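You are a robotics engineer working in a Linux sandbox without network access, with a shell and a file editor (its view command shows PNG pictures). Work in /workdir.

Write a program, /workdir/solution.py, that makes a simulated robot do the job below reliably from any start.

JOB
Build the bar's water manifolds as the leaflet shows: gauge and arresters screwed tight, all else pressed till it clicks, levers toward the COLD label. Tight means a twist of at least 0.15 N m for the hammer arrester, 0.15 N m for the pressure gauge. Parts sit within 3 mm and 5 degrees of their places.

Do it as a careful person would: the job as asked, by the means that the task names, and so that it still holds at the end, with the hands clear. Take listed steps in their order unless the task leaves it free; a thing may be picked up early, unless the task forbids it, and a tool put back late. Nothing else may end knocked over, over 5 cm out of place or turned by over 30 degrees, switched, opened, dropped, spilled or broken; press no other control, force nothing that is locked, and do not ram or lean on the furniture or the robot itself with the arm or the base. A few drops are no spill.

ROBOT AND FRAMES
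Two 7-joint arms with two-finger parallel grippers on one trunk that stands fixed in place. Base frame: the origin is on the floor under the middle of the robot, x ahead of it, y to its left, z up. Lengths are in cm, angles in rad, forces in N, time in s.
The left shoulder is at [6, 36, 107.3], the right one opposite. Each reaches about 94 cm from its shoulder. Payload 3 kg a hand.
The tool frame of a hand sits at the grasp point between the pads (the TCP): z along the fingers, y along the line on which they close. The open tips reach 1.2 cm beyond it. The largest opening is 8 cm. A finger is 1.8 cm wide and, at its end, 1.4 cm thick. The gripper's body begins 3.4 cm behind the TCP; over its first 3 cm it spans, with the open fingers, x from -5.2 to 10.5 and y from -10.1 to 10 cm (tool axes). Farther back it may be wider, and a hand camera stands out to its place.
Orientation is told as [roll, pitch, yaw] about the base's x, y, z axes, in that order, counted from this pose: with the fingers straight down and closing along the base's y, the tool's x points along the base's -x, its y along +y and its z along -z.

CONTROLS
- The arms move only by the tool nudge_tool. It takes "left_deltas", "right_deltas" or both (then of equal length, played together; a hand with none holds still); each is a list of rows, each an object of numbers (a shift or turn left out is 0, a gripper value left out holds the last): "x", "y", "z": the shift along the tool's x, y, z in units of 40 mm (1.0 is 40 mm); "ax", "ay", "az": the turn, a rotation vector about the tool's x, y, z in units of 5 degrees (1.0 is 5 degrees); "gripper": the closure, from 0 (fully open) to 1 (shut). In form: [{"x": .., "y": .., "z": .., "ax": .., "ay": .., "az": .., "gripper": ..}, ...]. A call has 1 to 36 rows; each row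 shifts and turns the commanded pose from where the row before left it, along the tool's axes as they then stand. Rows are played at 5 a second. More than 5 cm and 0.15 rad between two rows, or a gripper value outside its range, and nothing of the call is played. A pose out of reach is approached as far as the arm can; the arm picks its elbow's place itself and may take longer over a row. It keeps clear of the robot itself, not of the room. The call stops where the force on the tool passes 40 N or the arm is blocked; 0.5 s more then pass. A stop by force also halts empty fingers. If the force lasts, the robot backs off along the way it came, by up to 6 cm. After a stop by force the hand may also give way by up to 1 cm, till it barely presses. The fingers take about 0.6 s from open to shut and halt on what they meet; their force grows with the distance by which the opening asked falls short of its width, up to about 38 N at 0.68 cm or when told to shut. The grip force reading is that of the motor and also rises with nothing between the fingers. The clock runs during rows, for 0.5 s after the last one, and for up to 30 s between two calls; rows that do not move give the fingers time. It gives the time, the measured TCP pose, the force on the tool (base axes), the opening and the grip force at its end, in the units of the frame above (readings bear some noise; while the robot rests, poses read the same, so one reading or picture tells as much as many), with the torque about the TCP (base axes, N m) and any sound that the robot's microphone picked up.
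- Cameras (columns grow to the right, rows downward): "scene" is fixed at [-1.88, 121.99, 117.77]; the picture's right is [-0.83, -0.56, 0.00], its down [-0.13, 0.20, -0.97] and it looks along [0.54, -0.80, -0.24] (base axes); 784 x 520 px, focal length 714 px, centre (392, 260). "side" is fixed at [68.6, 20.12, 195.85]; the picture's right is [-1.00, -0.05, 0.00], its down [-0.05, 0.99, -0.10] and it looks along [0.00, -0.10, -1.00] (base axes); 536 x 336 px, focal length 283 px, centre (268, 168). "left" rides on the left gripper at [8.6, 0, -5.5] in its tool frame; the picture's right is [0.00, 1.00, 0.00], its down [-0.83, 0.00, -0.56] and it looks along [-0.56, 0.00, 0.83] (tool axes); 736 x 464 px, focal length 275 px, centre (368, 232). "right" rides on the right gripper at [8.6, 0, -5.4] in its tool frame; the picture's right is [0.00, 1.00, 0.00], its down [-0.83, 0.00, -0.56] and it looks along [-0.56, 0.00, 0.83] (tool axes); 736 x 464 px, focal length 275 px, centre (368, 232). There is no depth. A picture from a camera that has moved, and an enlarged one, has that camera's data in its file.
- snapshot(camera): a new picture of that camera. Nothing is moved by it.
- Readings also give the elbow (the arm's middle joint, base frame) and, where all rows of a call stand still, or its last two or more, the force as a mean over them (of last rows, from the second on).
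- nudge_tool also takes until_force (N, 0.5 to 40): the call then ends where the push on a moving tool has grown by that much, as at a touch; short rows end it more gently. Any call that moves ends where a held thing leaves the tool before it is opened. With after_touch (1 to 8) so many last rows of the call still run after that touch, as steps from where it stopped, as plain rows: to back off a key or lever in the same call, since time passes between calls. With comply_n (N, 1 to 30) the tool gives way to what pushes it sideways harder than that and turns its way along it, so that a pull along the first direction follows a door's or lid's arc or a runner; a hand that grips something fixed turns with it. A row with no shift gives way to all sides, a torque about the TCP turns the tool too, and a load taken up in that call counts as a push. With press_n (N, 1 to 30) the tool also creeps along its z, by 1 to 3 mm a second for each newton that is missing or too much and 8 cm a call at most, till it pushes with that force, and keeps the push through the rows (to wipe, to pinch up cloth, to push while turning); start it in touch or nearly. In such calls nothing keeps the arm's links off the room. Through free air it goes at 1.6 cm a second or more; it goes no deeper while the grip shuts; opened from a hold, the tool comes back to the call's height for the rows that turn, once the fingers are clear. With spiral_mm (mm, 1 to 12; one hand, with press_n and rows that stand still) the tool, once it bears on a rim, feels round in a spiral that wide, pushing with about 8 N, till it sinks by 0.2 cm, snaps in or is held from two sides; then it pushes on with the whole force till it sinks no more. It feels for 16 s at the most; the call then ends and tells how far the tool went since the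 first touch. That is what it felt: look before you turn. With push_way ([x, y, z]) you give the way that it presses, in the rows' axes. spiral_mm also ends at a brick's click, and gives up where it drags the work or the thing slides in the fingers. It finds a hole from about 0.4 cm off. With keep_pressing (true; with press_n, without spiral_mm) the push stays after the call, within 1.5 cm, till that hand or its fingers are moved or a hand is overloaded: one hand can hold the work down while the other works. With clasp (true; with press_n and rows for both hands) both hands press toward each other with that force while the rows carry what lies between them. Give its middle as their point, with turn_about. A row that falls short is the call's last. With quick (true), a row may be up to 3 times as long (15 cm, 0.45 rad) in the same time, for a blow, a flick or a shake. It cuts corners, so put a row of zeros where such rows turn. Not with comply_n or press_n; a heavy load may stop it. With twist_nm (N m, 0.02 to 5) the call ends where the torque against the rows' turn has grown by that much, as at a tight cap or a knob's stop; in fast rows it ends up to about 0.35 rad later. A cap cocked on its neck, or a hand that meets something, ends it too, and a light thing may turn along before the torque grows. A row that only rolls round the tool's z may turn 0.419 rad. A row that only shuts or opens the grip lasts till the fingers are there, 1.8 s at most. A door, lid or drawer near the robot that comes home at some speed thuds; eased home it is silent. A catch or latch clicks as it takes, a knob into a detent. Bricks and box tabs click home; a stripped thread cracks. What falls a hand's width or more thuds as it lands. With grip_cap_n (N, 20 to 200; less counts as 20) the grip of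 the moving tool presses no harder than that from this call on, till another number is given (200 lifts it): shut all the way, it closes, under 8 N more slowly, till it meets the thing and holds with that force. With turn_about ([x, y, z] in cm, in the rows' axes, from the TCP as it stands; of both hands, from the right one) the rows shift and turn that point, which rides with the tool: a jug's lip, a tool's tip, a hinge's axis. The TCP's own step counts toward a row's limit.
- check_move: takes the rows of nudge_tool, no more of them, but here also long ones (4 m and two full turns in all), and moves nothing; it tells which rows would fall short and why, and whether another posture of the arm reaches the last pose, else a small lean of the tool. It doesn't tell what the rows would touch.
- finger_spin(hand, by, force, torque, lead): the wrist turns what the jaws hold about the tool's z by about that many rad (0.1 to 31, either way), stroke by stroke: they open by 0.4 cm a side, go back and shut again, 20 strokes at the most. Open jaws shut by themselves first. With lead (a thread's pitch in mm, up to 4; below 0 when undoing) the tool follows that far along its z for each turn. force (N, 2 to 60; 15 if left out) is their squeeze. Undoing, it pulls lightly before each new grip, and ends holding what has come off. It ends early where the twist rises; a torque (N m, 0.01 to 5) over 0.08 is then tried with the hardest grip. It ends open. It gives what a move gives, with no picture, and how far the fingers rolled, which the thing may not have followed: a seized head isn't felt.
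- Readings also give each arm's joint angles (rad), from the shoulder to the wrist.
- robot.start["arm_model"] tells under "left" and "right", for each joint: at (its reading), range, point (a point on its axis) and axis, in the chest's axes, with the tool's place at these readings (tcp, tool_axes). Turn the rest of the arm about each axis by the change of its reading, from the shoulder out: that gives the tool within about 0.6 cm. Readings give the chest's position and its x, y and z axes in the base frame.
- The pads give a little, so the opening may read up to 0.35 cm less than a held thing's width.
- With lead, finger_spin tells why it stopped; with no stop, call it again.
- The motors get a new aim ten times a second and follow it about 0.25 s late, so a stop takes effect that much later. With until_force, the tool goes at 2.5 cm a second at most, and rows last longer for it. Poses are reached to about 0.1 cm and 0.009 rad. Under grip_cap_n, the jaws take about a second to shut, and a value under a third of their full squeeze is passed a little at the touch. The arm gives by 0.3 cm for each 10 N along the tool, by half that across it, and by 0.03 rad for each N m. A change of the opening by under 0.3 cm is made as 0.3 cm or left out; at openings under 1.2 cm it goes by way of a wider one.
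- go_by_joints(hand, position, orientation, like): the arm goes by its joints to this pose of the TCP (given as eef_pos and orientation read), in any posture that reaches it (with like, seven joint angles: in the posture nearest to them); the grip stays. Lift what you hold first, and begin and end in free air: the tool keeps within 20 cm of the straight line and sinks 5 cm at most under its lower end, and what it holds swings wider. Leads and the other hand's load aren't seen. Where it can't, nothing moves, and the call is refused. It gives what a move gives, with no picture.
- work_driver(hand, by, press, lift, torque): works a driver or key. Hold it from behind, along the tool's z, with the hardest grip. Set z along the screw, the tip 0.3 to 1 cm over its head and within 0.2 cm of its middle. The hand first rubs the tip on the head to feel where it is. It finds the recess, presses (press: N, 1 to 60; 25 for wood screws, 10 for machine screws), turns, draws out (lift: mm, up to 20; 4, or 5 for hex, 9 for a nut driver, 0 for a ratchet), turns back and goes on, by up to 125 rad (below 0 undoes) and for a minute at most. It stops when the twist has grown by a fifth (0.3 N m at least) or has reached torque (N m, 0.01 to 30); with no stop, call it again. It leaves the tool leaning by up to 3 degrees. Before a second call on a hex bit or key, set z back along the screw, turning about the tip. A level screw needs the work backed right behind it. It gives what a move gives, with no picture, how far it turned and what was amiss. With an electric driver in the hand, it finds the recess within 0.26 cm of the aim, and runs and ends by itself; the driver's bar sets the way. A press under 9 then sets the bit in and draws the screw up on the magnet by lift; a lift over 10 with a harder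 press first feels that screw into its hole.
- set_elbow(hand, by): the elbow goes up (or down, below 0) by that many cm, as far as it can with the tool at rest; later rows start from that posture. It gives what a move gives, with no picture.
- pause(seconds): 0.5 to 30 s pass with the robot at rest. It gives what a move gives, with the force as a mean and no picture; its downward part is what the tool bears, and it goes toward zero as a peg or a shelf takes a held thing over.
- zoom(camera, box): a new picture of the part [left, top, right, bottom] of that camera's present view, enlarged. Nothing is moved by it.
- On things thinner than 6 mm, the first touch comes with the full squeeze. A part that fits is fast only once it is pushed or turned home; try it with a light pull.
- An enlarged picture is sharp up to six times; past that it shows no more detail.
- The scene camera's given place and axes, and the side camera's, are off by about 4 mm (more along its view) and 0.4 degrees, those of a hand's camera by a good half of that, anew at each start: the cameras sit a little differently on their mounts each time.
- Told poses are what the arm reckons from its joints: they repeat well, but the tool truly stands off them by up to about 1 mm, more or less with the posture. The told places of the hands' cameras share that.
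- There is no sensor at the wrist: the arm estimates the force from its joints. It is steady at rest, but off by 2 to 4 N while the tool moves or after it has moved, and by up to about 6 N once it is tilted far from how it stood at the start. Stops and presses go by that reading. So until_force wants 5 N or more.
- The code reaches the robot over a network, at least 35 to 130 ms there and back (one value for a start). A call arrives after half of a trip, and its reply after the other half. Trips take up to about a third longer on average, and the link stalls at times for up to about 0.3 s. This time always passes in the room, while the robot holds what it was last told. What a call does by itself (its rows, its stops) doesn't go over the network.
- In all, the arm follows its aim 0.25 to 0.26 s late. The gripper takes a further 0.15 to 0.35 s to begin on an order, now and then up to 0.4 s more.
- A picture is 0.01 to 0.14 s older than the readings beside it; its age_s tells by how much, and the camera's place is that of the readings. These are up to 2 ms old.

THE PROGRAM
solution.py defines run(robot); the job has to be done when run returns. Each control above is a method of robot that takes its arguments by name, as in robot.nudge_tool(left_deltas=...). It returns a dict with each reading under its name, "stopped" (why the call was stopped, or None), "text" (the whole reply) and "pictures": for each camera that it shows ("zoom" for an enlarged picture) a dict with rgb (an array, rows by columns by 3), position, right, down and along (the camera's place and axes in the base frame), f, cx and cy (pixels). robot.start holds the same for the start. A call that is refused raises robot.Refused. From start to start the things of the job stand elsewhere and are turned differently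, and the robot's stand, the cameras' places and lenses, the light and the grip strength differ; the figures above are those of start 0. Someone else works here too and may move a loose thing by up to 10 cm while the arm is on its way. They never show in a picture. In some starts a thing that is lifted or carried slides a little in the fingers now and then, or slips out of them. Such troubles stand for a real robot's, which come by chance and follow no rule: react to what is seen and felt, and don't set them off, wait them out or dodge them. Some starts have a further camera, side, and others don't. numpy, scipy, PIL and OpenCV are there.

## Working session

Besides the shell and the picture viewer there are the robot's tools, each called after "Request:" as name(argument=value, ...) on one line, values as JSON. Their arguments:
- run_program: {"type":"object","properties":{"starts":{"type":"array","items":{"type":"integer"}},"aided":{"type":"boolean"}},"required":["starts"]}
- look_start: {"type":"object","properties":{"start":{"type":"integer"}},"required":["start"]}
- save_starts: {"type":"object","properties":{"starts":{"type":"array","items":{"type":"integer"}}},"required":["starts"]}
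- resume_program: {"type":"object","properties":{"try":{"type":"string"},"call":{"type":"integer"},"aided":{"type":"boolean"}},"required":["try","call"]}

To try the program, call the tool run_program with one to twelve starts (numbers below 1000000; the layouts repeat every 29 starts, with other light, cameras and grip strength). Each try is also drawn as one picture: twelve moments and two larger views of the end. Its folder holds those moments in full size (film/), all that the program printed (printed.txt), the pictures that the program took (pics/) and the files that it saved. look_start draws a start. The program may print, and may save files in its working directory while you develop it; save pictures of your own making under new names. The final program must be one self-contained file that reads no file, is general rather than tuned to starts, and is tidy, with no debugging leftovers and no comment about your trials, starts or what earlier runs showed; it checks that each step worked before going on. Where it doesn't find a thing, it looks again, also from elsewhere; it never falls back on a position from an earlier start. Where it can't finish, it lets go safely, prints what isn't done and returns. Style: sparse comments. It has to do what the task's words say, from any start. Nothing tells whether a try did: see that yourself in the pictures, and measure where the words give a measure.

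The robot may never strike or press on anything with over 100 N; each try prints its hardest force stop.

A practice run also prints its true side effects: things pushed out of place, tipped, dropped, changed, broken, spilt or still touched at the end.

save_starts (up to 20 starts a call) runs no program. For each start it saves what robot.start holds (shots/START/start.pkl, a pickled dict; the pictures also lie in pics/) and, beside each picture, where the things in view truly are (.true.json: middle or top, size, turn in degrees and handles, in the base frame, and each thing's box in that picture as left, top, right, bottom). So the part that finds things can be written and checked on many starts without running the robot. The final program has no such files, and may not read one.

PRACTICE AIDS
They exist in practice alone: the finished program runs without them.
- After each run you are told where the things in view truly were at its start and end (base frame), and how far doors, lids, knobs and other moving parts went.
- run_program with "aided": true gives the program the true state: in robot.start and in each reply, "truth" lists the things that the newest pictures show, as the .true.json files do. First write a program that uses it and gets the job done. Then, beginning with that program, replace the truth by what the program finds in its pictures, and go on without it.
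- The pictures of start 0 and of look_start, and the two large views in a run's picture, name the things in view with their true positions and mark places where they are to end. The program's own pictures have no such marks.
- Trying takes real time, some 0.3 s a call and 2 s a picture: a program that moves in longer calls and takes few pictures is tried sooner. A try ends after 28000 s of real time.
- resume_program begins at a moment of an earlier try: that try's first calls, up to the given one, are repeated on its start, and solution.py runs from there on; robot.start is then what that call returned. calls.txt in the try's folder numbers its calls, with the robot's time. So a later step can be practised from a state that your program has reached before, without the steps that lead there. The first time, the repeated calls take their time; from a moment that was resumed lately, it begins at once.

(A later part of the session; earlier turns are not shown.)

```bash
cd /workdir; cat src/i_job.py; cat dev/suffix.py
```

```text
STEPS = ("cold manifold", "hot manifold"), ("arrester", "gauge"), ("cold valve", "hot valve"), ("cold stub", "hot stub")
# How far above its seat each part meets the rim of what takes it.
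ENTRY = {"manifold": 0.7, "arrester": 1.3, "gauge": 1.3, "valve": 2.0, "stub": 2.1}
TWIST, PITCH = 0.3, 1.75


class Job(Rig):
    def __init__(self, robot):
        super().__init__(robot)
        self.open, self.shunned = {kind: list(seats) for kind, seats in SEATS.items()}, []

    def parts(self, kinds=SEATS):
        return [t for t in self.things if t.kind in kinds]

    def holds(self, part, things):
        """The ways to take the part; those that failed before come last."""
        options = [m._replace(cost=m.cost + sum(3 * (h is m.hand and near(T, m.grasp, 2, 25)) for h, T in self.shunned))
                   for m in holds(part, self.hands, things)]
        return sorted(options, key=lambda m: m.cost)

    def route(self, part, things, board=None):
        seats = [(board or self.board).T @ seat for seat in self.open[part.kind]]
        return Route(part, seats, self.hands, things, self.area)

    def present_hold(self, hand):
        return [Move(hand, hand.load, hand.pose, hand.held, Grip(inv(hand.held), hand.girth, 0), None, 0)]

    def take(self, move):
        hand, part, before = move.hand, move.part, move.part.T
        height = max(5, 1.5 - Ground(self.things).room(apply(move.grasp, self.outline(hand, 8)), 1.5))
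        self.travel(hand, shifted(move.grasp, Z * height))
        self.observe(hand, part)
        if not near(before, part.T, 1.2, 12):
            raise Trouble(f"the {part.kind} has been moved")
        grasp = part.T @ inv(before) @ move.grasp
        hand.follow([shifted(grasp, Z * (height - 1))] * 4, width=opening(move.grip))
        hand.follow([shifted(grasp, Z * 0.6), grasp], 0.5, until_force=9)
        if hand.stopped and hand.pose[2, 3] > grasp[2, 3] + 0.3:
            raise Trouble(f"the fingers met something beside the {part.kind}")
        hand.grip(0)
        if abs(hand.width - move.grip.width) > 0.45:
            raise Trouble(f"the fingers did not close on the {part.kind} as they should")
        self.things.remove(part)
        hand.load, hand.held, hand.girth = part, move.held, hand.width

    def release(self, hand, height=4):
        hand.grip(min(8, hand.width + 1.5))
        if hand.load:
            self.unload(hand)
        hand.rise(height)

    def hover(self, hand, goal, height, focus=None):
        """Brings the load above its goal (which rides with the thing in focus) and gives that goal as now seen."""
        for _ in range(4):
            self.travel(hand, shifted(goal @ inv(hand.held), Z * height))
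            held, before = hand.held, [t.T for t in self.things]
            base = focus.T if focus else np.eye(4)
            self.observe(hand, focus)
            goal = (focus.T if focus else np.eye(4)) @ inv(base) @ goal
            changed = not near(held, hand.held, 0.6, 6) or not all(near(T, t.T, 1, 5) for T, t in zip(before, self.things))
            if changed and not moves(self.present_hold(hand), goal, 0, Ground(self.things)):
                raise Trouble(f"the {hand.load.kind} can't go there as things now stand")
            above = shifted(goal @ inv(hand.held), Z * height)
            if near(hand.pose, above, 0.5, 2.5):
                return goal
        raise Trouble(f"the {hand.load.kind} does not come to rest above its place")

    def lower(self, hand, goal, start, force):
        """Lowers the load from start cm above the goal till it bears; gives how far above the goal it stands."""
        T = goal @ inv(hand.held)
        hand.follow([shifted(T, Z * max(start, hand.pose[2, 3] - T[2, 3] - 0.5))] + [shifted(T, Z * start)] * 2, 1.0)
        self.check_load(hand)
        hand.follow([shifted(T, -Z * 0.5)], 0.18, until_force=force)
        self.check_load(hand)
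        return self.height(hand, goal)

    def height(self, hand, goal):
        return (hand.pose @ hand.held)[2, 3] - goal[2, 3]

    def set_down(self, hand, goal):
        part = hand.load
        goal = self.hover(hand, goal, 3)
        if self.lower(hand, goal, 0.6, 5) > 0.7:
            raise Trouble(f"something is in the way under the {part.kind}")
        self.release(hand)
        part.T = shifted(goal, (part.T[:3, 3] - goal[:3, 3]) * (1, 1, 0))

    def enter(self, hand, goal):
        """Gets the load past the rim of its seat."""
        entry = ENTRY[hand.load.family]
        for _ in range(3):
            goal = self.hover(hand, goal, entry + 1.5, self.board)
            touch = self.lower(hand, goal, entry + 0.5, 6)
            if entry - 0.4 < touch < entry + 0.5:
                hand.hold_still(3, press_n=9, spiral_mm=4, push_way=(-hand.pose[2, :3]).tolist())
                self.check_load(hand)
            if self.height(hand, goal) < entry - 0.35:
                return goal
            hand.rise(2.5)
        raise Trouble(f"the {hand.load.kind} does not enter its seat")

    def press(self, hand, goal):
        """Presses the load home, harder and harder; tells whether it clicked."""
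        if "snap" not in hand.heard:
            hand.hold_still(4, press_n=28, push_way=(-hand.pose[2, :3]).tolist())
        for push in [0.12] * 6 + [0.5] * 2:
            self.check_load(hand)
            if "snap" in hand.heard or (push > 0.2 and self.height(hand, goal) < 0.15):
                break
            hand.follow([shifted(hand.aim, -Z * push)])
        return "snap" in hand.heard

    def screw(self, hand, goal):
        part = hand.load
        for _ in range(3):
            hand.call("finger_spin", by=31, force=25, torque=TWIST, lead=PITCH)
            if hand.stopped:
                break
        if "twist" not in (hand.stopped or ""):
            raise Trouble(f"the {part.kind} did not get tight")

    def fit(self, hand, goal):
        part, hand.heard = hand.load, ""
        goal = self.enter(hand, goal)
        if part.family in ("arrester", "gauge"):
            self.screw(hand, goal)
        elif not self.press(hand, goal):
            wrong_way = part.kind in FLIPS and self.height(hand, goal) < 0.3
            hand.rise(ENTRY[part.family] + 3, 0.7)
            if wrong_way:
                hand.held = hand.held @ FLIPS[part.kind]
            raise Trouble(f"the {part.kind} did not click" + wrong_way * "; it has to go the other way round")
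        self.release(hand)
        self.things.remove(part)
        seats = self.open[part.kind]
        self.board.add(part, seats.pop(np.argmin([gap(self.board.T @ seat, goal)[0] for seat in seats])))

    def deliver(self, move):
        if move.goal[2, 3] > BENCH + 1.5 and any(gap(self.board.T @ s, move.goal)[0] < 1 for s in self.open[move.part.kind]):
            self.fit(move.hand, move.goal)
        else:
            self.set_down(move.hand, move.goal)

    def perform(self, move):
        try:
            self.take(move)
            move.hand.rise(3.5, 1.0)
            self.check_load(move.hand)
            self.deliver(move)
        except Trouble:
            self.shunned.append((move.hand, move.grasp))
            raise

    def free_hands(self):
        """Puts down what a hand still holds, and lifts the hands clear."""
        for hand in self.hands:
            if hand.load is self.board or (not hand.load and hand.width < 7.5):
                self.release(hand)
            for _ in range(3):
                try:
                    if hand.load:
                        part = hand.load.at(hand.pose @ hand.held)
                        for move in self.route(part, self.things).aside(self.present_hold(hand)):
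                            self.set_down(hand, move.goal)
                except Trouble as trouble:
                    print(trouble)

    def built(self, kind, shift):
        """The board as it will stand, shifted, when the turn of this kind of part has come."""
        board = self.board.at(shifted(self.board.T, shift))
        last = next(i for i, step in enumerate(STEPS) if kind in step)
        for other in sum(STEPS[:last + 1], ()):
            for seat in self.open[other] if other != kind else ():
                board.add(Thing(other), seat)
        return board

    def make_room(self, shift):
        """The next move that takes a part away from where the board will cover it or hem it in."""
        fixed = [self.leaflet, self.rack]
        sweep = [Thing("board", shifted(self.board.T, s * shift)) for s in np.linspace(0, 1, 5)] * bool(shift.any())
        space = clearances(sweep)
        for part in self.parts(STEPS[1] + STEPS[2]):
            later = [self.built(part.kind, shift)] + sweep
            covered = sweep and space[Ground.index(apply(part.T, part.probes))].min() < 1.2
            if covered or not any(m.cost < 3 for m in holds(part, self.hands, fixed + later)):
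                others = self.others(part)
                for move in self.route(part, others + later, later[0]).aside(self.holds(part, others)):
                    return move

    def drag(self, shift):
        others = self.others(self.board)
        options = [m._replace(cost=m.cost - 0.1 * (m.grasp[:3, 3] - self.board.T[:3, 3]) @ unit(shift))
                   for m in self.holds(self.board, others)]
        for move in moves(sorted(options, key=lambda m: m.cost), shifted(self.board.T, shift), 0, Ground(others))[:1]:
            self.take(move)
            move.hand.follow([shifted(move.hand.aim, shift)], 0.9)
            self.release(move.hand, 7)
            self.observe(move.hand, self.board)
            return
        raise Trouble("no hand can draw the board nearer")

    def unblock(self, parts):
        """A move that takes a neighbour away from one of these parts."""
        pairs = [(np.linalg.norm(part.middle() - other.middle()), part, other)
                 for part in parts for other in self.parts() if other is not part]
        for distance, part, other in sorted(pairs, key=lambda p: p[0]):
            if distance < 24:
                others = self.others(other)
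                space = [Thing("board", flat(*part.middle()[:2], BENCH, a)) for a in SPINS[:12:3]]
                for move in self.route(other, others + space).aside(self.holds(other, others)):
                    return move

    def choose(self, kinds):
        parts = [p for p in self.parts(kinds) if self.open[p.kind]]
        plans = [(self.route(p, self.others(p)), self.holds(p, self.others(p))) for p in parts]
        found = [m for route, options in plans for m in route.direct(options) if m.cost < 4]
        for route, options in sorted(plans, key=lambda p: p[1][0].cost if p[1] else np.inf):
            if not any(m.cost < 5 for m in found):
                found += route.best(options)
        return min(found, key=lambda m: m.cost) if found else self.unblock(parts)

    def advance(self, step):
        """Does the next thing that the step needs."""
        self.seek()
        move, shift = None, np.zeros(3)
        if step is STEPS[1]:
            shift = berth(self.board, self.rack, self.hands, [self.leaflet, self.rack], self.parts(), self.area)
        if step in STEPS[:2]:
            move = self.make_room(shift)
        if not move and shift.any():
            return self.drag(shift)
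        move = move or self.choose(step)
        if not move:
            raise Trouble("no way to go on with " + " or ".join(step))
        self.perform(move)

    def build(self):
        self.survey()
        for step in STEPS:
            troubles = 0
            for _ in range(40):
                if not any(self.open[kind] for kind in step):
                    break
                try:
                    self.advance(step)
                except Trouble as trouble:
                    print(trouble)
                    troubles += 1
                    if troubles > 12:
                        return
                    self.free_hands()
            else:
                return


def run(robot):
    job = Job(robot)
    try:
        job.build()
        job.free_hands()
        for hand in job.hands:
            job.move(hand, hand.parking)
    except (Trouble, robot.Refused) as trouble:
        print(trouble)
    missing = [f"{len(seats)} x {kind}" for kind, seats in job.open.items() if seats]
    print("Not fitted: " + ", ".join(missing) if missing else "Both manifolds are built.")


import os, pickle, time, traceback
np.set_printoptions(precision=2, suppress=True, linewidth=200)
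_log = open('log.txt', 'w', buffering=1)
_S = {'n': 0, 'clock': 0, 'truth': None, 'pics': 0}
_print = print
def L(*a): _print('%4d %6.1f' % (_S['n'], _S['clock']), *a, file=_log)
def print(*a):
    L('!!', *a); _S['prints'] = _S.get('prints', 0) + 1
    if _S['prints'] < 14 or 'Not fit' in str(a): _print('%d:' % _S['n'], *a)
def _eul(T): return Rotation.from_matrix(T[:3, :3]).as_euler('xyz', degrees=True)
class _Proxy:
    def __init__(s, r): s._r = r; s.start = r.start; s.Refused = r.Refused
    def __getattr__(s, name):
        def f(**k):
            r = getattr(s._r, name)(**k); _S['n'] += 1; _S['clock'] = r.get('clock', _S['clock'])
            if 'truth' in r: _S['truth'] = r['truth']
            if name == 'snapshot': _S['pics'] += 1; L('    pic', _S['pics'], k['camera']); return r
            h = k.get('hand') or ('left' if 'left_deltas' in k else 'right')
            o = {a: (np.round(b, 2).tolist() if a == 'push_way' else b) for a, b in k.items() if 'deltas' not in a and a != 'hand'}
            rows = k.get(h + '_deltas', [])
            L('     ', name[:6], h[0], len(rows), o or '', r[h + '_eef_pos'], 'F', r[h + '_force'], 'w', r[h + '_width'],
              'q', np.array(r[h + '_joint angles']) if len(rows) > 8 else '', 'HEARD ' + str(r['heard']) if 'heard' in r else '',
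              {a: r[a] for a in r if a.startswith(('fingers', 'strokes', 'the '))} or '', 'STOP ' + r['stopped'][:150] if r['stopped'] else '')
            return r
        return f
def _wrap(cls, name, before=None, after=None):
    old = getattr(cls, name)
    def f(self, *a, **k):
        c = before(self, *a, **k) if before else None
        r = old(self, *a, **k)
        if after: after(self, r, c, *a, **k)
        return r
    setattr(cls, name, f)
def _lean(T): return np.arccos(np.clip(-T[2, 2], -1, 1)) / DEG
def _state(self, step):
    done = {k: [i for i, s in enumerate(SEATS[k]) if not any(s is o for o in v)] for k, v in self.open.items()}
    pickle.dump(dict(things=[(t.kind, t.T, t in self.lost) for t in self.things], done=done, area=np.packbits(self.area),
                     hands=[(h.mount, h.camera, h.shoulder) for h in self.hands]), open('state_%d.pkl' % _S['n'], 'wb'))
    L('ADVANCE', step[0], 'cpu %.0f' % time.process_time())
_wrap(Job, 'advance', _state)
_wrap(Job, 'perform', lambda s, m: L('MOVE', m.hand.name, m.part.kind, m.part.middle(), '->', m.goal[:3, 3], 'lean %.0f>%.0f skew %.0f cost %.1f' % (
    _lean(m.grasp), _lean(m.goal @ inv(m.held)), m.grip.skew / DEG, m.cost)))
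_wrap(Job, 'drag', lambda s, v: L('DRAG', v))
_wrap(Job, 'lower', None, lambda s, r, c, *a: L('   lower: height %.2f' % r))
_wrap(Job, 'enter', None, lambda s, r, c, h, g: L('   entered: height %.2f' % s.height(h, r), 'off', (h.pose @ h.held)[:2, 3] - r[:2, 3]))
_wrap(Job, 'press', None, lambda s, r, c, h, g: L('   pressed', r, 'height %.2f' % s.height(h, g)))
_wrap(Job, 'screw', None, lambda s, r, c, h, g: L('   screwed height %.2f' % s.height(h, g)))
_settle = settle
def settle(*a, **k):
    r = _settle(*a, **k); _S.setdefault('scores', []).append(round(float(r[1]), 2)); return r
def _b(s, *a): _S['scores'] = []
def _lb(s, t, *a): _b(s); return t.T
_wrap(Rig, 'locate', _lb, lambda s, r, c, t, *a: L('   locate', t.kind, _S['scores'], 'LOST' if t in s.lost else '', t.middle(), 'moved', t.T[:3, 3] - c[:3, 3], '%.1f' % (gap(c, t.T)[1] / DEG)))
def _mb(s, h, v): _b(s); return h.held
def _ma(s, r, c, h, v):
    D = h.held @ inv(c); L('   in hand', _S['scores'], D[:3, 3], rotvec(D[:3, :3]) / DEG)
_wrap(Rig, 'measure', _mb, _ma)
_wrap(Rig, 'find', _b, lambda s, r, c, k, *a: L('   find', k, _S['scores'], [t.middle().round(1).tolist() for t in s.things if t.kind == k]))
def _sa(s, r, c):
    pickle.dump(([(t.kind, t.T) for t in s.things], [h.mount for h in s.hands]), open('found.pkl', 'wb'))
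    L('mounts', [(h.mount[:3, 3], rotvec(h.mount[:3, :3]) / DEG) for h in s.hands])
    if os.path.exists('/workdir/dev/survey_only'): raise Trouble('survey only')
_wrap(Rig, 'survey', None, _sa)
_run = run
def run(robot):
    t0 = time.time(); p = _Proxy(robot)
    if 'arm_model' not in robot.start or robot.start.get('clock', 0) > 1:
        f = open('/workdir/dev/resume.txt').read().strip(); st = pickle.load(open(f, 'rb')); _S['n'] = int(f.split('_')[-1][:-4])
        s0 = pickle.load(open('/workdir/shots/0/start.pkl', 'rb'))
        p.start = {**s0, **robot.start, 'pictures': s0['pictures']}
        def survey(self):
            for h, (m, c, sh) in zip(self.hands, st['hands']): h.mount, h.camera, h.shoulder = m, c, sh
            self.things = [Thing(k, T) for k, T, _ in st['things']]
            self.lost = {t for t, x in zip(self.things, st['things']) if x[2]}
            self.leaflet, self.board, self.rack = (next(t for t in self.things if t.kind == k) for k in ('leaflet', 'board', 'rack'))
            self.area = np.unpackbits(st['area'])[:Ground.SHAPE[0] * Ground.SHAPE[1]].reshape(Ground.SHAPE) > 0
            for k, idx in st['done'].items():
                for i in idx: self.board.add(Thing(k), SEATS[k][i])
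                self.open[k] = [s for i, s in enumerate(SEATS[k]) if i not in idx]
        Job.survey = survey
    try: _run(p)
    except Exception: L(traceback.format_exc()); _print(traceback.format_exc()[-600:])
    _print('calls', _S['n'], 'clock %.0f real %.0f cpu %.0f' % (_S['clock'], time.time() - t0, time.process_time()))
```

```bash
cd /workdir; ls runs | tail -8; sed -n '/^ *6[0-9] /,$p' runs/021_start2/log.txt | cut -c1-230 | awk '$1>=66' | head -190
```

```text
020_start20
020_start21
020_start22
020_start9
021_start1
021_start10
021_start15
021_start2
  66  157.0       nudge_ l 4  [78.55, 39.14, 79.33] F [2.8, 1.4, -2.3] w 1.56 q    
  67  164.0       nudge_ l 32  [52.24, -1.23, 82.51] F [1.9, 0.0, -2.5] w 1.56 q [ 1.72  1.03 -0.79  1.92  2.18 -0.19 -0.87]   
  68  164.0     pic 21 left
  68  164.0    in hand [1.11] [ 0.01 -0.1  -0.09] [0.38 0.07 0.38]
  69  165.7       nudge_ l 4  [52.07, -1.16, 80.11] F [2.1, 1.1, -2.8] w 1.56 q    
  70  167.4       nudge_ l 6 {'until_force': 5} [52.09, -1.18, 79.62] F [2.8, 1.4, -2.8] w 1.56 q    STOP stopped in row 5 (left hand): the force on the tool changed by as much as was asked; the commanded pose now lies on the row'
  70  167.4    lower: height 0.05
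  71  168.6       nudge_ l 1  [52.1, -1.19, 79.64] F [2.9, 0.9, 0.7] w 3.04 q    
  72  169.8       nudge_ l 3  [52.07, -1.17, 83.55] F [1.4, -0.5, 0.5] w 3.04 q    
  72  169.8 ADVANCE cold manifold cpu 17
  72  169.8 MOVE right hot manifold [52.03  1.93 76.49] -> [71.6  -5.69 75.8 ] lean 0>0 skew 0 cost 0.8
  73  176.0       nudge_ l 22  [36.05, 66.09, 107.85] F [0.4, 0.3, 2.6] w 7.98 q [ 1.64  0.48 -2.48  2.44  0.32  1.12 -1.05]   
  74  181.1       nudge_ r 22  [52.0, 4.26, 84.41] F [0.6, -1.9, -1.0] w 8.02 q [ 1.78  1.13 -1.24  1.9   1.22  1.14  0.04]   
  75  181.1     pic 22 right
  75  181.1    locate hot manifold [0.96]  [52.09  1.83 76.49] moved [ 0.06 -0.1   0.  ] 0.0
  76  182.7       nudge_ r 4  [52.1, 4.14, 83.38] F [0.4, -1.9, 0.4] w 3.04 q    
  77  185.1       nudge_ r 9 {'until_force': 9} [52.08, 4.08, 79.38] F [0.8, -0.9, -0.3] w 3.04 q [ 1.74  1.19 -1.16  1.87  1.29  1.08  0.02]   
  78  186.3       nudge_ r 1  [52.09, 4.1, 79.41] F [1.3, -1.5, -1.2] w 1.6 q    
  79  187.7       nudge_ r 4  [52.08, 4.14, 82.88] F [-0.9, -1.2, -4.1] w 1.6 q    
  80  194.9       nudge_ r 33  [72.02, -11.19, 83.36] F [0.7, -0.8, -4.0] w 1.6 q [ 0.99  1.   -0.82  1.5   0.81  1.   -3.28]   
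  81  194.9     pic 23 right
  81  194.9    in hand [1.11] [-0.01  0.04  0.06] [-0.12 -0.34  0.17]
  81  194.9    locate board [1.08]  [66.69 -6.14 75.72] moved [ 0.03 -0.04  0.  ] 0.1
  82  196.4       nudge_ r 3  [72.32, -11.17, 82.47] F [0.1, -1.5, -2.9] w 1.6 q    
  83  199.0       nudge_ r 10 {'until_force': 6} [72.27, -11.13, 81.33] F [0.6, -1.7, -2.5] w 1.6 q [ 0.97  1.04 -0.81  1.48  0.84  0.99 -3.3 ]   STOP stopped in row 10 (right hand): the force on the tool changed by as much as was
  83  199.0    lower: height 0.13
  83  199.0    entered: height 0.13 off [0.14 0.05]
  84  200.4       nudge_ r 4 {'press_n': 28, 'push_way': [-0.0, 0.0, 1.0]} [72.27, -11.17, 81.21] F [-10.4, -4.6, 24.5] w 1.6 q  HEARD snap  
  84  200.4    pressed True height 0.02
  85  202.3       nudge_ r 1  [72.28, -11.16, 81.22] F [0.8, -1.4, 0.0] w 3.08 q    
  86  203.5       nudge_ r 3  [72.25, -11.18, 83.77] F [1.3, -1.7, -1.4] w 3.08 q    
  86  203.5 ADVANCE arrester cpu 18
  86  203.5 MOVE right gauge [ 54.97 -33.    76.25] -> [62.64  5.75 80.4 ] lean 0>0 skew 0 cost 0.0
  87  211.8       nudge_ r 36  [54.89, -32.88, 81.92] F [1.3, -2.2, -0.9] w 8.02 q [ 1.41  1.08 -1.29  2.31  1.35  1.04 -0.18]   
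  88  211.8     pic 24 right
  88  211.8    locate gauge [0.79]  [ 54.87 -33.07  76.25] moved [-0.1  -0.07  0.  ] 0.3
  89  213.4       nudge_ r 4  [54.9, -33.02, 80.95] F [0.9, -1.6, -0.8] w 6.0 q    
  90  215.8       nudge_ r 9 {'until_force': 9} [54.94, -33.01, 76.91] F [-0.3, -1.3, -1.0] w 6.0 q [ 1.33  1.13 -1.17  2.27  1.45  1.   -0.21]   
  91  217.6       nudge_ r 1  [54.93, -33.02, 76.92] F [0.0, -1.4, -0.9] w 4.48 q    
  92  219.0       nudge_ r 4  [54.88, -33.02, 80.44] F [-0.2, -1.9, -2.6] w 4.48 q    
  93  222.4       nudge_ r 14  [62.52, 5.75, 86.13] F [-0.5, -2.1, -2.1] w 4.48 q [ 1.47  1.24 -1.23  1.49  1.2   1.28  0.79]   
  94  222.4     pic 25 right
  94  222.4    in hand [0.21, 0.75, 0.76, 0.42, 1.01] [ 1.3   0.32 -0.18] [  5.56  57.79 -10.86]
  94  222.4    locate board [1.14]  [67.57 -6.58 76.13] moved [0.05 0.   0.  ] 0.0
  95  225.6       nudge_ r 10  [62.99, 4.87, 87.07] F [-0.9, -1.8, 1.3] w 4.48 q [ 1.77  1.58 -1.35  1.61  0.56  0.85  1.58]   
  96  225.6     pic 26 right
  96  225.6    in hand [0.52, 1.1] [-0.5  -0.26 -1.06] [-14.26 -56.3   -5.82]
  96  225.6    locate board [0.98]  [67.65 -6.7  76.13] moved [ 0.08 -0.12  0.  ] 0.1
  97  228.6       nudge_ r 10  [62.96, 5.3, 85.87] F [0.2, -1.6, -2.1] w 4.48 q [ 1.32  1.01 -0.93  1.51  0.88  1.08  1.21]   
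  98  228.6     pic 27 right
  98  228.6    in hand [0.84, 0.85, 0.84, 0.85, 0.93] [0.44 0.04 0.54] [ 1.21 57.74  0.35]
  98  228.6    locate board [1.15]  [67.56 -6.59 76.13] moved [-0.08  0.11  0.  ] 0.1
  99  231.7       nudge_ r 10  [62.73, 5.64, 86.62] F [-0.5, -1.7, 1.2] w 4.48 q [ 1.6   1.49 -1.27  1.33  0.35  1.2   1.69]   
 100  231.7     pic 28 right
 100  231.7    in hand [0.89, 0.33, 0.7, 1.07] [ 0.25 -0.08 -0.69] [  0.3  -56.89   3.41]
 100  231.7    locate board [1.01]  [67.61 -6.65 76.13] moved [ 0.04 -0.07  0.  ] 0.0
 100  231.7 !! the gauge does not come to rest above its place
 101  236.0       nudge_ r 16  [52.36, -16.28, 79.69] F [0.1, -1.6, -0.8] w 4.48 q [ 1.41  0.7  -0.92  2.29  0.99  0.64  0.52]   
 102  236.0     pic 29 right
 102  236.0    in hand [0.8, 0.82, 0.69, 0.85, 0.92] [ 0.31 -0.02  0.64] [-0.94 56.84  2.11]
 102  236.0 !! the gauge can't go there as things now stand
 102  236.0 ADVANCE arrester cpu 21
 102  236.0 MOVE right arrester [ 50.   -25.72  75.28] -> [ 54. -22.  74.] lean 36>54 skew 0 cost 4.3
 103  240.7       nudge_ r 13  [52.23, -26.84, 80.76] F [0.2, -3.2, -3.1] w 4.48 q [ 0.87  0.74 -0.84  2.03  0.84  1.38  0.01]   
 104  240.7     pic 30 right
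 104  240.7    in hand [0.69, 0.41, 0.33, 0.96, 0.38] [-0.03  0.03 -0.38] [ -0.9  -57.85  -6.26]
 104  240.7    locate arrester [1.01]  [ 49.91 -25.69  75.28] moved [-0.04  0.11  0.  ] 1.2
 105  242.5       nudge_ r 4  [52.2, -27.01, 79.82] F [0.2, -3.0, -2.4] w 4.48 q    
 106  243.6       nudge_ r 9 {'until_force': 9} [52.22, -26.91, 79.7] F [0.1, -2.9, -2.5] w 4.48 q [ 0.86  0.76 -0.83  2.03  0.86  1.37  0.01]   STOP stopped in row 2 (right hand): the force on the tool changed by as much as was a
 106  243.6 !! the fingers met something beside the arrester
 107  246.9       nudge_ r 13  [52.01, -16.05, 79.89] F [-1.0, -1.9, -0.3] w 4.48 q [ 1.38  0.65 -0.88  2.3   0.95  0.61  0.35]   
 108  246.9     pic 31 right
 108  246.9    in hand [0.76, 0.78, 0.13, 0.62, 0.75] [-0.    0.01 -0.  ] [-0.26  0.25 -7.58]
 109  248.3       nudge_ r 2  [52.08, -15.96, 80.04] F [-0.3, -0.4, -1.0] w 4.48 q    
 110  248.3     pic 32 right
 110  248.3    in hand [0.8, 0.81, 0.9, 0.83, 0.71] [-0.93 -0.03  1.29] [ 0.5  13.45  2.66]
 111  249.8       nudge_ r 3  [51.08, -15.27, 81.02] F [0.1, -2.0, -0.5] w 4.48 q    
 112  249.8     pic 33 right
 112  249.8    in hand [0.87, 0.83, 0.9, 0.83, 0.87] [-0.25  0.01  0.22] [-0.32  2.73  0.21]
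 113  251.2       nudge_ r 2  [50.89, -15.01, 81.16] F [0.1, -2.2, -1.7] w 4.48 q    
 114  251.2     pic 34 right
 114  251.2    in hand [0.86, 0.83, 0.88, 0.81, 0.89] [ 0.03  0.01 -0.03] [ 0.05 -0.19  0.64]
 115  253.0       nudge_ r 4  [50.87, -14.99, 78.69] F [-0.7, -0.9, -1.7] w 4.48 q    
 116  254.8       nudge_ r 6 {'until_force': 5} [50.9, -15.11, 77.66] F [-0.2, -1.2, -0.7] w 4.48 q    
 116  254.8    lower: height -0.48
 117  255.8       nudge_ r 1  [50.91, -15.1, 77.66] F [-0.2, -1.2, 0.0] w 5.97 q    
 118  257.0       nudge_ r 3  [50.84, -15.11, 81.66] F [-0.2, 0.2, -0.2] w 5.97 q    
 118  257.0 ADVANCE arrester cpu 23
 118  257.0 MOVE right gauge [ 52.05 -15.97  76.25] -> [62.71  5.68 80.4 ] lean 0>0 skew 0 cost 0.0
 119  263.4       nudge_ r 26  [52.02, -16.02, 81.93] F [0.7, -0.4, -1.8] w 7.98 q [ 0.79  0.36 -0.35  2.38  0.3   0.43 -2.16]   
 120  263.4     pic 35 right
 120  263.4    locate gauge [1.11]  [ 51.54 -15.67  76.25] moved [-0.51  0.3   0.  ] 8.6
 121  265.3       nudge_ r 5  [51.69, -15.73, 80.87] F [-0.7, -1.6, -1.5] w 5.97 q    
 122  267.7       nudge_ r 9 {'until_force': 9} [51.63, -15.67, 76.9] F [0.1, -2.0, -0.7] w 5.97 q [ 0.7   0.49 -0.23  2.35  0.33  0.34 -2.33]   
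 123  269.4       nudge_ r 1  [51.64, -15.66, 76.9] F [0.1, -2.2, -0.6] w 4.52 q    
 124  270.8       nudge_ r 4  [51.59, -15.71, 80.41] F [0.0, -2.0, -3.3] w 4.52 q    
 125  273.6       nudge_ r 11  [62.71, 5.78, 86.05] F [-0.7, -1.2, -1.6] w 4.52 q [ 0.85  0.74 -0.27  1.55  0.23  0.88 -1.94]   
 126  273.6     pic 36 right
 126  273.6    in hand [0.64, 0.22, 0.76, 0.45, 0.8] [-0.  0. -0.] [ 0.   34.38 -0.  ]
 126  273.6    locate board [1.16]  [67.51 -6.5  76.13] moved [-0.1   0.16  0.  ] 0.1
 126  273.6 !! the gauge can't go there as things now stand
 127  281.0       nudge_ r 31  [52.01, -16.1, 79.81] F [0.3, -0.9, -0.8] w 4.52 q [ 1.64  0.86 -0.87  2.45  0.88  0.02  0.64]   
 128  281.0     pic 37 right
 128  281.0    in hand [0.51, 0.98, 0.57, 0.96, 0.48] [0.06 0.02 0.06] [ -0.04 -34.34  -1.73]
 129  283.2       nudge_ r 6  [52.06, -15.92, 79.92] F [-0.7, -1.9, -2.5] w 4.52 q    
 130  283.2     pic 38 right
 130  283.2    in hand [0.78, 0.75, 0.8, 0.66, 0.76] [-0.45 -0.01  0.64] [-0.31  6.63  0.79]
 131  284.6       nudge_ r 2  [51.69, -15.72, 80.57] F [-0.2, -1.8, -1.2] w 4.52 q    
 132  284.6     pic 39 right
 132  284.6    in hand [0.78, 0.79, 0.75, 0.64, 0.77] [ 0.5   0.03 -0.57] [ 0.56 -6.69  2.68]
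 133  285.9       nudge_ r 2  [51.99, -15.96, 80.02] F [-0.6, -1.3, -1.9] w 4.52 q    
 134  285.9     pic 40 right
 134  285.9    in hand [0.78, 0.78, 0.8, 0.78, 0.17] [ 0.03  0.02 -0.02] [-0.5  -0.03  1.39]
 135  287.7       nudge_ r 4  [52.07, -15.97, 77.57] F [0.6, -2.2, -1.3] w 4.52 q    
 136  289.7       nudge_ r 7 {'until_force': 5} [52.1, -16.04, 76.9] F [-0.1, -1.9, -0.3] w 4.52 q    STOP stopped in row 7 (right hand): the force on the tool changed by as much as was asked; the commanded pose now lies on the ro
 136  289.7    lower: height -0.06
 137  290.9       nudge_ r 1  [52.1, -16.04, 76.9] F [-0.4, -1.6, 0.1] w 6.0 q    
 138  292.2       nudge_ r 3  [52.05, -16.04, 80.89] F [0.2, -1.2, -2.1] w 6.0 q    
 138  292.2 ADVANCE arrester cpu 25
 138  292.2 MOVE right gauge [ 52.05 -15.98  76.25] -> [62.58  5.82 80.4 ] lean 0>0 skew 0 cost 0.0
 139  294.8       nudge_ r 7  [52.0, -15.95, 81.91] F [-0.7, -1.1, -0.4] w 8.02 q    
 140  294.8     pic 41 right
 140  294.8    locate gauge [0.91]  [ 52.   -16.04  76.25] moved [-0.05 -0.06  0.  ] 4.3
 141  296.4       nudge_ r 4  [51.97, -16.03, 80.93] F [0.3, -2.3, -0.7] w 6.0 q    
 142  298.8       nudge_ r 9 {'until_force': 9} [52.0, -16.04, 76.9] F [0.4, -2.1, -0.4] w 6.0 q [ 1.05  0.58 -0.55  2.31  0.74  0.43 -0.3 ]   
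 143  300.7       nudge_ r 1  [51.99, -16.05, 76.9] F [0.6, -1.9, -0.6] w 4.6 q    
 144  302.1       nudge_ r 4  [52.01, -16.08, 80.38] F [0.6, -1.4, -1.6] w 4.6 q    
 145  305.0       nudge_ r 11  [62.49, 5.84, 86.16] F [0.2, -2.1, -1.9] w 4.6 q [ 1.12  0.83 -0.6   1.54  0.54  0.94  0.  ]   
 146  305.0     pic 42 right
 146  305.0    in hand [0.72, 0.73, 0.69, 0.73, 0.63] [-0.06  0.03  0.06] [ 0.03 -0.25  1.71]
 146  305.0    locate board [1.14]  [67.52 -6.51 76.13] moved [ 0.02 -0.01  0.  ] 0.1
 147  306.6       nudge_ r 3  [62.64, 5.78, 85.2] F [-0.2, -1.2, -1.6] w 4.6 q    
 148  308.8       nudge_ r 13 {'until_force': 6} [62.65, 5.78, 84.01] F [-0.7, -0.9, -1.0] w 4.6 q [ 1.09  0.86 -0.57  1.53  0.55  0.92 -0.04]   STOP stopped in row 8 (right hand): the force on the tool changed by as much as was a
 148  308.8    lower: height 0.65
 148  308.8    entered: height 0.65 off [0.07 0.01]
 149  377.6       finger r 0 {'by': 31, 'force': 25, 'torque': 0.3, 'lead': 1.75} [62.68, 5.82, 83.49] F [0.5, -2.1, 0.4] w 6.99 q   {'fingers rolled': 17.628, 'strokes': 7} 
 150  428.0       finger r 0 {'by': 31, 'force': 25, 'torque': 0.3, 'lead': 1.75} [62.66, 5.87, 83.32] F [0.6, -1.0, -0.6] w 6.95 q   {'fingers rolled': 7.243, 'strokes': 5} STOP the twist at the wrist rose to the torque asked for
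 150  428.0    screwed height -0.04
 151  429.2       nudge_ r 1  [62.66, 5.87, 83.32] F [0.5, -0.9, -0.5] w 8.02 q    
 152  430.5       nudge_ r 3  [62.7, 5.82, 87.33] F [-0.8, -2.8, -0.8] w 8.02 q    
 152  430.5 ADVANCE arrester cpu 26
 152  430.5 MOVE right arrester [ 49.91 -25.69  75.28] -> [52.  4. 74.] lean 30>60 skew 0 cost 4.6
 153  434.9       nudge_ r 16  [48.81, -25.09, 80.62] F [1.0, -2.4, -1.1] w 8.02 q [-0.48  0.48  0.6   2.29  0.06  0.88 -2.54]   
 154  434.9     pic 43 right
 154  434.9    locate arrester [0.98]  [ 49.98 -25.58  75.28] moved [0.03 0.04 0.  ] 1.1
 155  436.5       nudge_ r 4  [49.05, -25.01, 79.7] F [0.7, -2.2, -1.4] w 3.99 q    
 156  438.9       nudge_ r 9 {'until_force': 9} [49.0, -24.98, 75.74] F [0.5, -1.6, -1.3] w 3.99 q [-0.42  0.61  0.54  2.25 -0.02  0.79 -2.52]   
 157  440.1       nudge_ r 1  [49.0, -24.98, 75.74] F [1.0, -1.5, -1.2] w 2.51 q    
 158  441.6       nudge_ r 4  [49.01, -25.02, 79.28] F [1.3, -1.7, -3.5] w 2.51 q    
 159  446.2       nudge_ r 20  [51.8, 4.37, 79.82] F [-1.2, -2.2, 1.7] w 2.51 q [ 0.74  0.93  0.3   1.53 -1.1   1.56 -0.56]   
 160  446.2     pic 44 right
 160  446.2    in hand [0.82, 0.7, 0.3, 0.48, 0.45] [-0.09 -0.   -0.65] [ 0.17 -9.06 -0.62]
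 160  446.2 !! the arrester can't go there as things now stand
 160  446.2 ADVANCE arrester cpu 28
 160  446.2 MOVE right arrester [ 84.97 -28.04  75.28] -> [ 54.86 -16.86  75.28] lean 15>15 skew 0 cost 6.9
 161  454.1       nudge_ r 22  [85.47, -27.76, 80.66] F [0.4, -2.7, -2.3] w 2.51 q [-0.2   1.1   0.41  1.19 -0.33  0.7  -0.43]   
 162  454.1     pic 45 right
 162  454.1 !! the arrester does not sit in the fingers as it should
 162  454.1 ADVANCE arrester cpu 31
 162  454.1 MOVE right arrester [ 84.97 -28.04  75.28] -> [54.02 -4.49 75.28] lean 15>15 skew 0 cost 7.0
 163  457.6       nudge_ r 2  [87.05, -26.61, 80.59] F [0.2, -1.7, -2.3] w 2.51 q    
 164  457.6     pic 46 right
 164  457.6 !! the arrester does not sit in the fingers as it should
 164  457.6 ADVANCE arrester cpu 33
 164  457.6 MOVE right arrester [ 84.97 -28.04  75.28] -> [ 54.86 -16.86  75.28] lean 15>15 skew 0 cost 9.9
 165  461.6       nudge_ r 2  [85.41, -27.76, 80.61] F [-0.5, -1.3, -1.5] w 2.51 q    
 166  461.6     pic 47 right
 166  461.6 !! the arrester does not sit in the fingers as it should
 166  461.6 ADVANCE arrester cpu 36
 166  461.6 MOVE right arrester [ 84.97 -28.04  75.28] -> [54.02 -4.49 75.28] lean 15>15 skew 0 cost 10.0
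 167  465.5       nudge_ r 2  [87.01, -26.51, 80.62] F [0.3, -2.2, -1.8] w 2.51 q    
 168  465.5     pic 48 right
 168  465.5    in hand [0.88, 0.25, 0.43, 0.22, 0.14] [0.14 0.   0.36] [ 0.97  4.39 -0.44]
 168  465.5    locate arrester [1.06]  [ 84.96 -28.03  75.28] moved [-0.03  0.04  0.  ] 0.5
 169  467.2       nudge_ r 4  [87.03, -26.55, 79.58] F [-0.8, -1.1, -0.6] w 4.03 q    
 170  469.3       nudge_ r 9 {'until_force': 9} [87.16, -26.64, 77.53] F [0.5, -1.7, 0.4] w 4.07 q [-0.13  1.23  0.39  1.   -0.32  0.73 -0.43]   STOP stopped in row 7 (right hand): the force on the tool changed by as much as was a
 170  469.3 !! the fingers met something beside the arrester
 170  469.3 ADVANCE arrester cpu 39
 170  469.3 MOVE right arrester [ 84.96 -28.03  75.28] -> [ 54.86 -16.86  75.28] lean 15>15 skew 0 cost 12.9
 171  473.9       nudge_ r 6  [85.33, -27.68, 80.51] F [1.0, -1.5, -0.9] w 4.03 q    
 172  473.9     pic 49 right
 172  473.9 !! the arrester does not sit in the fingers as it should
 172  473.9 ADVANCE arrester cpu 42
 172  473.9 MOVE right arrester [ 84.96 -28.03  75.28] -> [ 54.86 -16.86  75.28] lean 15>15 skew 0 cost 15.9
 173  477.4       nudge_ r 2  [85.4, -27.77, 80.62] F [0.4, -1.9, -0.9] w 4.03 q    
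 174  477.4     pic 50 right
 174  477.4 !! the arrester does not sit in the fingers as it should
 174  477.4 ADVANCE arrester cpu 44
 174  477.4 MOVE right arrester [ 84.96 -28.03  75.28] -> [ 54.86 -16.86  75.28] lean 15>15 skew 0 cost 18.9
 175  480.9       nudge_ r 2  [85.41, -27.77, 80.64] F [0.8, -2.1, -0.4] w 4.03 q    
```

```bash
cd /workdir; cat dev/data.py dev/mont.py dev/lib.py dev/t_sim.py dev/t_plan.py dev/top.py; ls runs/021_start2 runs/021_start2/pics | head -60; cat runs/021_start2/pics/$(ls runs/021_start2/pics | grep json | sed -n 25p)
```

```text
exec(open('/workdir/dev/lib.py').read())
def loadpic(f):
    j=json.load(open(f[:-4]+'.json')); p={k:np.array(v) if isinstance(v,list) else v for k,v in j.items()}
    p['rgb']=np.array(Image.open(f).convert('RGB')); return p
SUR={int(d.split('start')[1]):d for d in glob.glob('/workdir/runs/019_*')+glob.glob('/workdir/runs/020_*')}
def survey(s):
    d=SUR[s]; log=pickle.load(open(d+'/log.pkl','rb'))
    fs=[f for f in sorted(glob.glob(d+'/pics/*.png')) if '000_' not in f]
    return [(h,T,w,loadpic(f),tr) for (h,T,w,tr),f in zip(log,fs)]
def truth(s):
    th={}
    for f in glob.glob(f'/workdir/shots/{s%29}/pics/*.true.json'):
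        for t in json.load(open(f))['things']: th[(t['name'],tuple(t['centre']))]=t
    return list(th.values())
def camT(p):
    R=np.c_[p['right'],p['down'],p['along']]; u,_,vt=np.linalg.svd(R); return pose(p['position'],u@vt)
def wire(im,solids,T,view,col=(0,255,0),sc=1):
    eye=apply(inv(T),view.T[:3,3])
    for s in solids:
        fr=s.n@eye>s.d; a,b=fr[s.edges[:,2]],fr[s.edges[:,3]]
        e=s.edges[(a!=b)|(s.sharp&a&b),:2]
        uv,d=view.project(apply(T,s.v))
        for i,j in e:
            if min(d[i],d[j])>.5: cv2.line(im,tuple(((uv[i]+.5)*sc*16-8).astype(int).tolist()),tuple(((uv[j]+.5)*sc*16-8).astype(int).tolist()),col,1,cv2.LINE_AA,4)
import sys,glob
from PIL import Image,ImageDraw
def mont(fs,out='/tmp/a.png',cols=3,sc=1.0):
    ims=[Image.open(f).convert('RGB') for f in fs]
    w=int(max(i.width for i in ims)*sc); h=int(max(i.height for i in ims)*sc)
    W=Image.new('RGB',(w*cols,h*((len(ims)+cols-1)//cols)))
    for k,(i,f) in enumerate(zip(ims,fs)):
        i=i.resize((int(i.width*sc),int(i.height*sc)),Image.LANCZOS); ImageDraw.Draw(i).text((3,3),f.split('/')[-1],fill=(255,255,0))
        W.paste(i,((k%cols)*w,(k//cols)*h))
    W.save(out)
if __name__=='__main__':
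    mont(sys.argv[4:],sys.argv[1],int(sys.argv[2]),float(sys.argv[3]))
import sys,glob,os,pickle,json,time
for _f in sorted(glob.glob('/workdir/src/*.py')):
    exec(compile(open(_f).read(),_f,'exec'))
from PIL import Image
np.set_printoptions(precision=2,suppress=True,linewidth=170)
def tl(p,yaw=0,pitch=0,roll=0): return pose(p,rot(Z*yaw*DEG)@rot(Y*pitch*DEG)@rot(X*roll*DEG)@DOWN)
_AM=pickle.load(open('/workdir/shots/0/start.pkl','rb'))['arm_model']
def fk(h,q):
    m=_AM[h]; T=np.eye(4); pts=[]
    for i in range(7):
        p=np.array(m['point'][i]); a=unit(np.array(m['axis'][i]))
        pts.append(apply(T,p)+[0,0,107.3])
        T=T@pose(p)@turn(a*(q[i]-m['at'][i]))@pose(-p)
    return pose([0,0,107.3])@T@pose(m['tcp'],np.array(m['tool_axes']).T),np.array(pts)
exec(open('/workdir/dev/t_plan.py').read().split("if __name__")[0])
class SimJob(Job):
    def __init__(s,k):
        s.hands=[FH('left'),FH('right')]; s.lost=set(); s.things=world(k); s.leaflet,s.board=s.things[:2]; s.rack=[t for t in s.things if t.kind=='rack'][0]
        s.area=footprint(s.things); s.open={kind:list(v) for kind,v in SEATS.items()}; s.shunned=[]; s.log=[]
        for h in s.hands: h.load=None; h.width=8
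    def survey(s): pass
    def perform(s,m):
        p=m.part; g=m.goal@inv(m.held)
        seats=s.open[p.kind]; d=[gap(s.board.T@x,m.goal)[0] for x in seats]
        tag='%s%s%s %.0f>%.0f'%(m.hand.name[0],':'+p.kind[0]+p.family[0],('~%.0f'%(m.grip.skew/DEG) if m.grip.skew else '')+('=' if m.grip.width>6 else '')+('/' if abs(m.grasp[2,1])>.1 and m.grasp[2,3]<77.5 else ''),np.arccos(-m.grasp[2,2])/DEG,np.arccos(-g[2,2])/DEG)
        if min(d)<1 and m.goal[2,3]>75.5:
            s.things.remove(p); s.board.add(p,seats.pop(int(np.argmin(d)))); tag+=' FIT'
        else: p.T=m.goal; tag+=' up' if m.goal[2,2]>.9 else ' lay'
        if m.cost>2.5 or 'FIT' not in tag or '0>0' not in tag: s.log.append(tag+' %.1f'%m.cost)
        s.n+=1
    def drag(s,shift): s.board.T=shifted(s.board.T,shift); s.log.append('DRAG %s'%shift[:2])
for k in map(int,sys.argv[1:]):
    j=SimJob(k); j.n=0; t=time.time(); j.build()
    print(k,'moves',j.n,'%.0fs'%(time.time()-t),{a:len(b) for a,b in j.open.items() if b} or 'DONE','|',', '.join(j.log),flush=True)
exec(open('/workdir/dev/data.py').read())
class FH:
    def __init__(s,name): s.name=name; s.side=1 if name=='left' else -1; s.shoulder=np.add(_AM[name]['point'][0],[0,0,107.3])
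hands=[FH('left'),FH('right')]
def world(s):
    f,m=pickle.load(open(f'/workdir/dev/found{s}.pkl','rb')); th=[]
    for k,T in f:
        if k=='full rack':
            th.append(Thing('rack',T)); th+=[Thing(('cold' if p==BLUE else 'hot')+' stub',T@at) for p,at in HOLES]
        else: th.append(Thing(k,T))
    return th
def area_of(th):
    P=np.vstack([apply(t.T,t.cloud[::5]) for t in th]); P=P[P[:,2]<BENCH+5]
    m=np.zeros(Ground.SHAPE,np.uint8); cv2.fillConvexPoly(m,cv2.convexHull(((P[:,:2]-Ground.LO)/Ground.CELL).astype(np.int32)[:,::-1].copy()),1); return m>0
def desc(m):
    g=m.goal@inv(m.held)
    return '%s %s lean %.0f>%.0f to %s cost %.1f'%(m.hand.name[0],m.part.kind,np.arccos(-m.grasp[2,2])/DEG,np.arccos(-g[2,2])/DEG,m.goal[:3,3].round(0),m.cost)
if __name__=='__main__':
  print({k:(len(v),sum(g.fits for g in v)) for k,v in GRIPS.items()})
  for s in map(int,sys.argv[1:]):
    th=world(s); area=area_of(th); board=th[1]
    for p in th[2:]:
        if p.kind=='rack': continue
        t=time.time(); others=[x for x in th if x is not p]
        o=holds(p,hands,others); t1=time.time()
        r=Route(p,[board.T@S for S in SEATS[p.kind]],hands,others,area); t2=time.time()
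        d=r.direct(o); t3=time.time(); u=r.upright(o); t4=time.time()
        print(p.kind,p.middle().round(0),len(o),len(r.last),[desc(m) for m in d],[desc(m) for m in u],'%.2f %.2f %.2f %.2f'%(t1-t,t2-t1,t3-t2,t4-t3))
COL=np.array([(200,170,120),(190,100,50),(220,190,40),(230,30,30),(40,60,230),(30,30,30),(240,240,240),(120,120,120)],np.uint8)
def topview(th,title='',sc=4.2,extra=()):
    im=np.full((int(75*sc),int(140*sc),3),150,np.uint8)
    def px(P): return np.c_[(70-P[:,1])*sc,(112-P[:,0])*sc].astype(np.int32)
    for sd in (1,-1):
        for r in (80,87): cv2.circle(im,tuple(px(np.array([[6,36*sd]]))[0].tolist()),int(r*sc),(120,120,120),1)
    S=[(apply(t.T,s.v),s.paint) for t in th for s in t.solids]
    for v,p in sorted(S,key=lambda x:x[0][:,2].max()):
        if p!=HIDDEN: cv2.fillConvexPoly(im,cv2.convexHull(px(v)),COL[p].tolist())
    for P in extra:
        for u in px(P): cv2.circle(im,tuple(u.tolist()),1,(0,255,0),-1)
    cv2.putText(im,title,(5,20),0,.7,(0,0,0),2); return im
def sheet(ims,cols=3,out='/tmp/a.png'):
    while len(ims)%cols: ims.append(ims[0]*0)
    Image.fromarray(np.vstack([np.hstack(ims[i:i+cols]) for i in range(0,len(ims),cols)])).save(out)
runs/021_start2:
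calls.txt
film
film.png
found.pkl
log.txt
pics
printed.txt
solution.py
state_102.pkl
state_118.pkl
state_138.pkl
state_152.pkl
state_160.pkl
state_162.pkl
state_164.pkl
state_166.pkl
state_170.pkl
state_172.pkl
state_174.pkl
state_176.pkl
state_178.pkl
state_31.pkl
state_45.pkl
state_59.pkl
state_72.pkl
state_86.pkl

runs/021_start2/pics:
000_left.json
000_left.png
000_right.json
000_right.png
000_scene.json
000_scene.png
000_side.json
000_side.png
004_left.json
004_left.png
006_left.json
006_left.png
009_left.json
009_left.png
011_left.json
011_left.png
015_right.json
015_right.png
018_right.json
018_right.png
021_right.json
021_right.png
023_right.json
023_right.png
026_right.json
026_right.png
028_right.json
028_right.png
031_right.json
031_right.png
035_left.json
{"position": [42.39, -1.33, 79.78], "right": [-0.0038, 1.0, -0.0026], "down": [0.1342, 0.0031, 0.9909], "along": [0.9909, 0.0034, -0.1342], "f": 274.8, "cx": 368.0, "cy": 232.0, "age_s": 0.033}
```

```bash
cd /workdir/runs/021_start2/pics; ls *.png | tr '\n' ' '; python /workdir/dev/mont.py /tmp/a.png 2 1.0 088_right.png 094_right.png 146_right.png 160_right.png
```

```text
000_left.png 000_right.png 000_scene.png 000_side.png 004_left.png 006_left.png 009_left.png 011_left.png 015_right.png 018_right.png 021_right.png 023_right.png 026_right.png 028_right.png 031_right.png 035_left.png 038_left.png 040_left.png 043_left.png 051_left.png 053_left.png 063_right.png 070_right.png 080_left.png 088_left.png 096_right.png 103_right.png 112_right.png 118_right.png 121_right.png 123_right.png 125_right.png 127_right.png 130_right.png 134_right.png 136_right.png 138_right.png 140_right.png 147_right.png 154_right.png 156_right.png 158_right.png 161_right.png 163_right.png 169_right.png 176_right.png 186_right.png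 192_right.png 195_right.png 197_right.png 199_right.png 201_right.png 205_right.png 207_right.png 210_right.png 212_right.png 214_right.png Traceback (most recent call last):
  File "/workdir/dev/mont.py", line 12, in <module>
    mont(sys.argv[4:],sys.argv[1],int(sys.argv[2]),float(sys.argv[3]))
    ~~~~^^^^^^^^^^^^^^^^^^^^^^^^^^^^^^^^^^^^^^^^^^^^^^^^^^^^^^^^^^^^^^
  File "/workdir/dev/mont.py", line 4, in mont
    ims=[Image.open(f).convert('RGB') for f in fs]
         ~~~~~~~~~~^^^
    fp = builtins.open(filename, "rb")
FileNotFoundError: [Errno 2] No such file or directory: '088_right.png'
```

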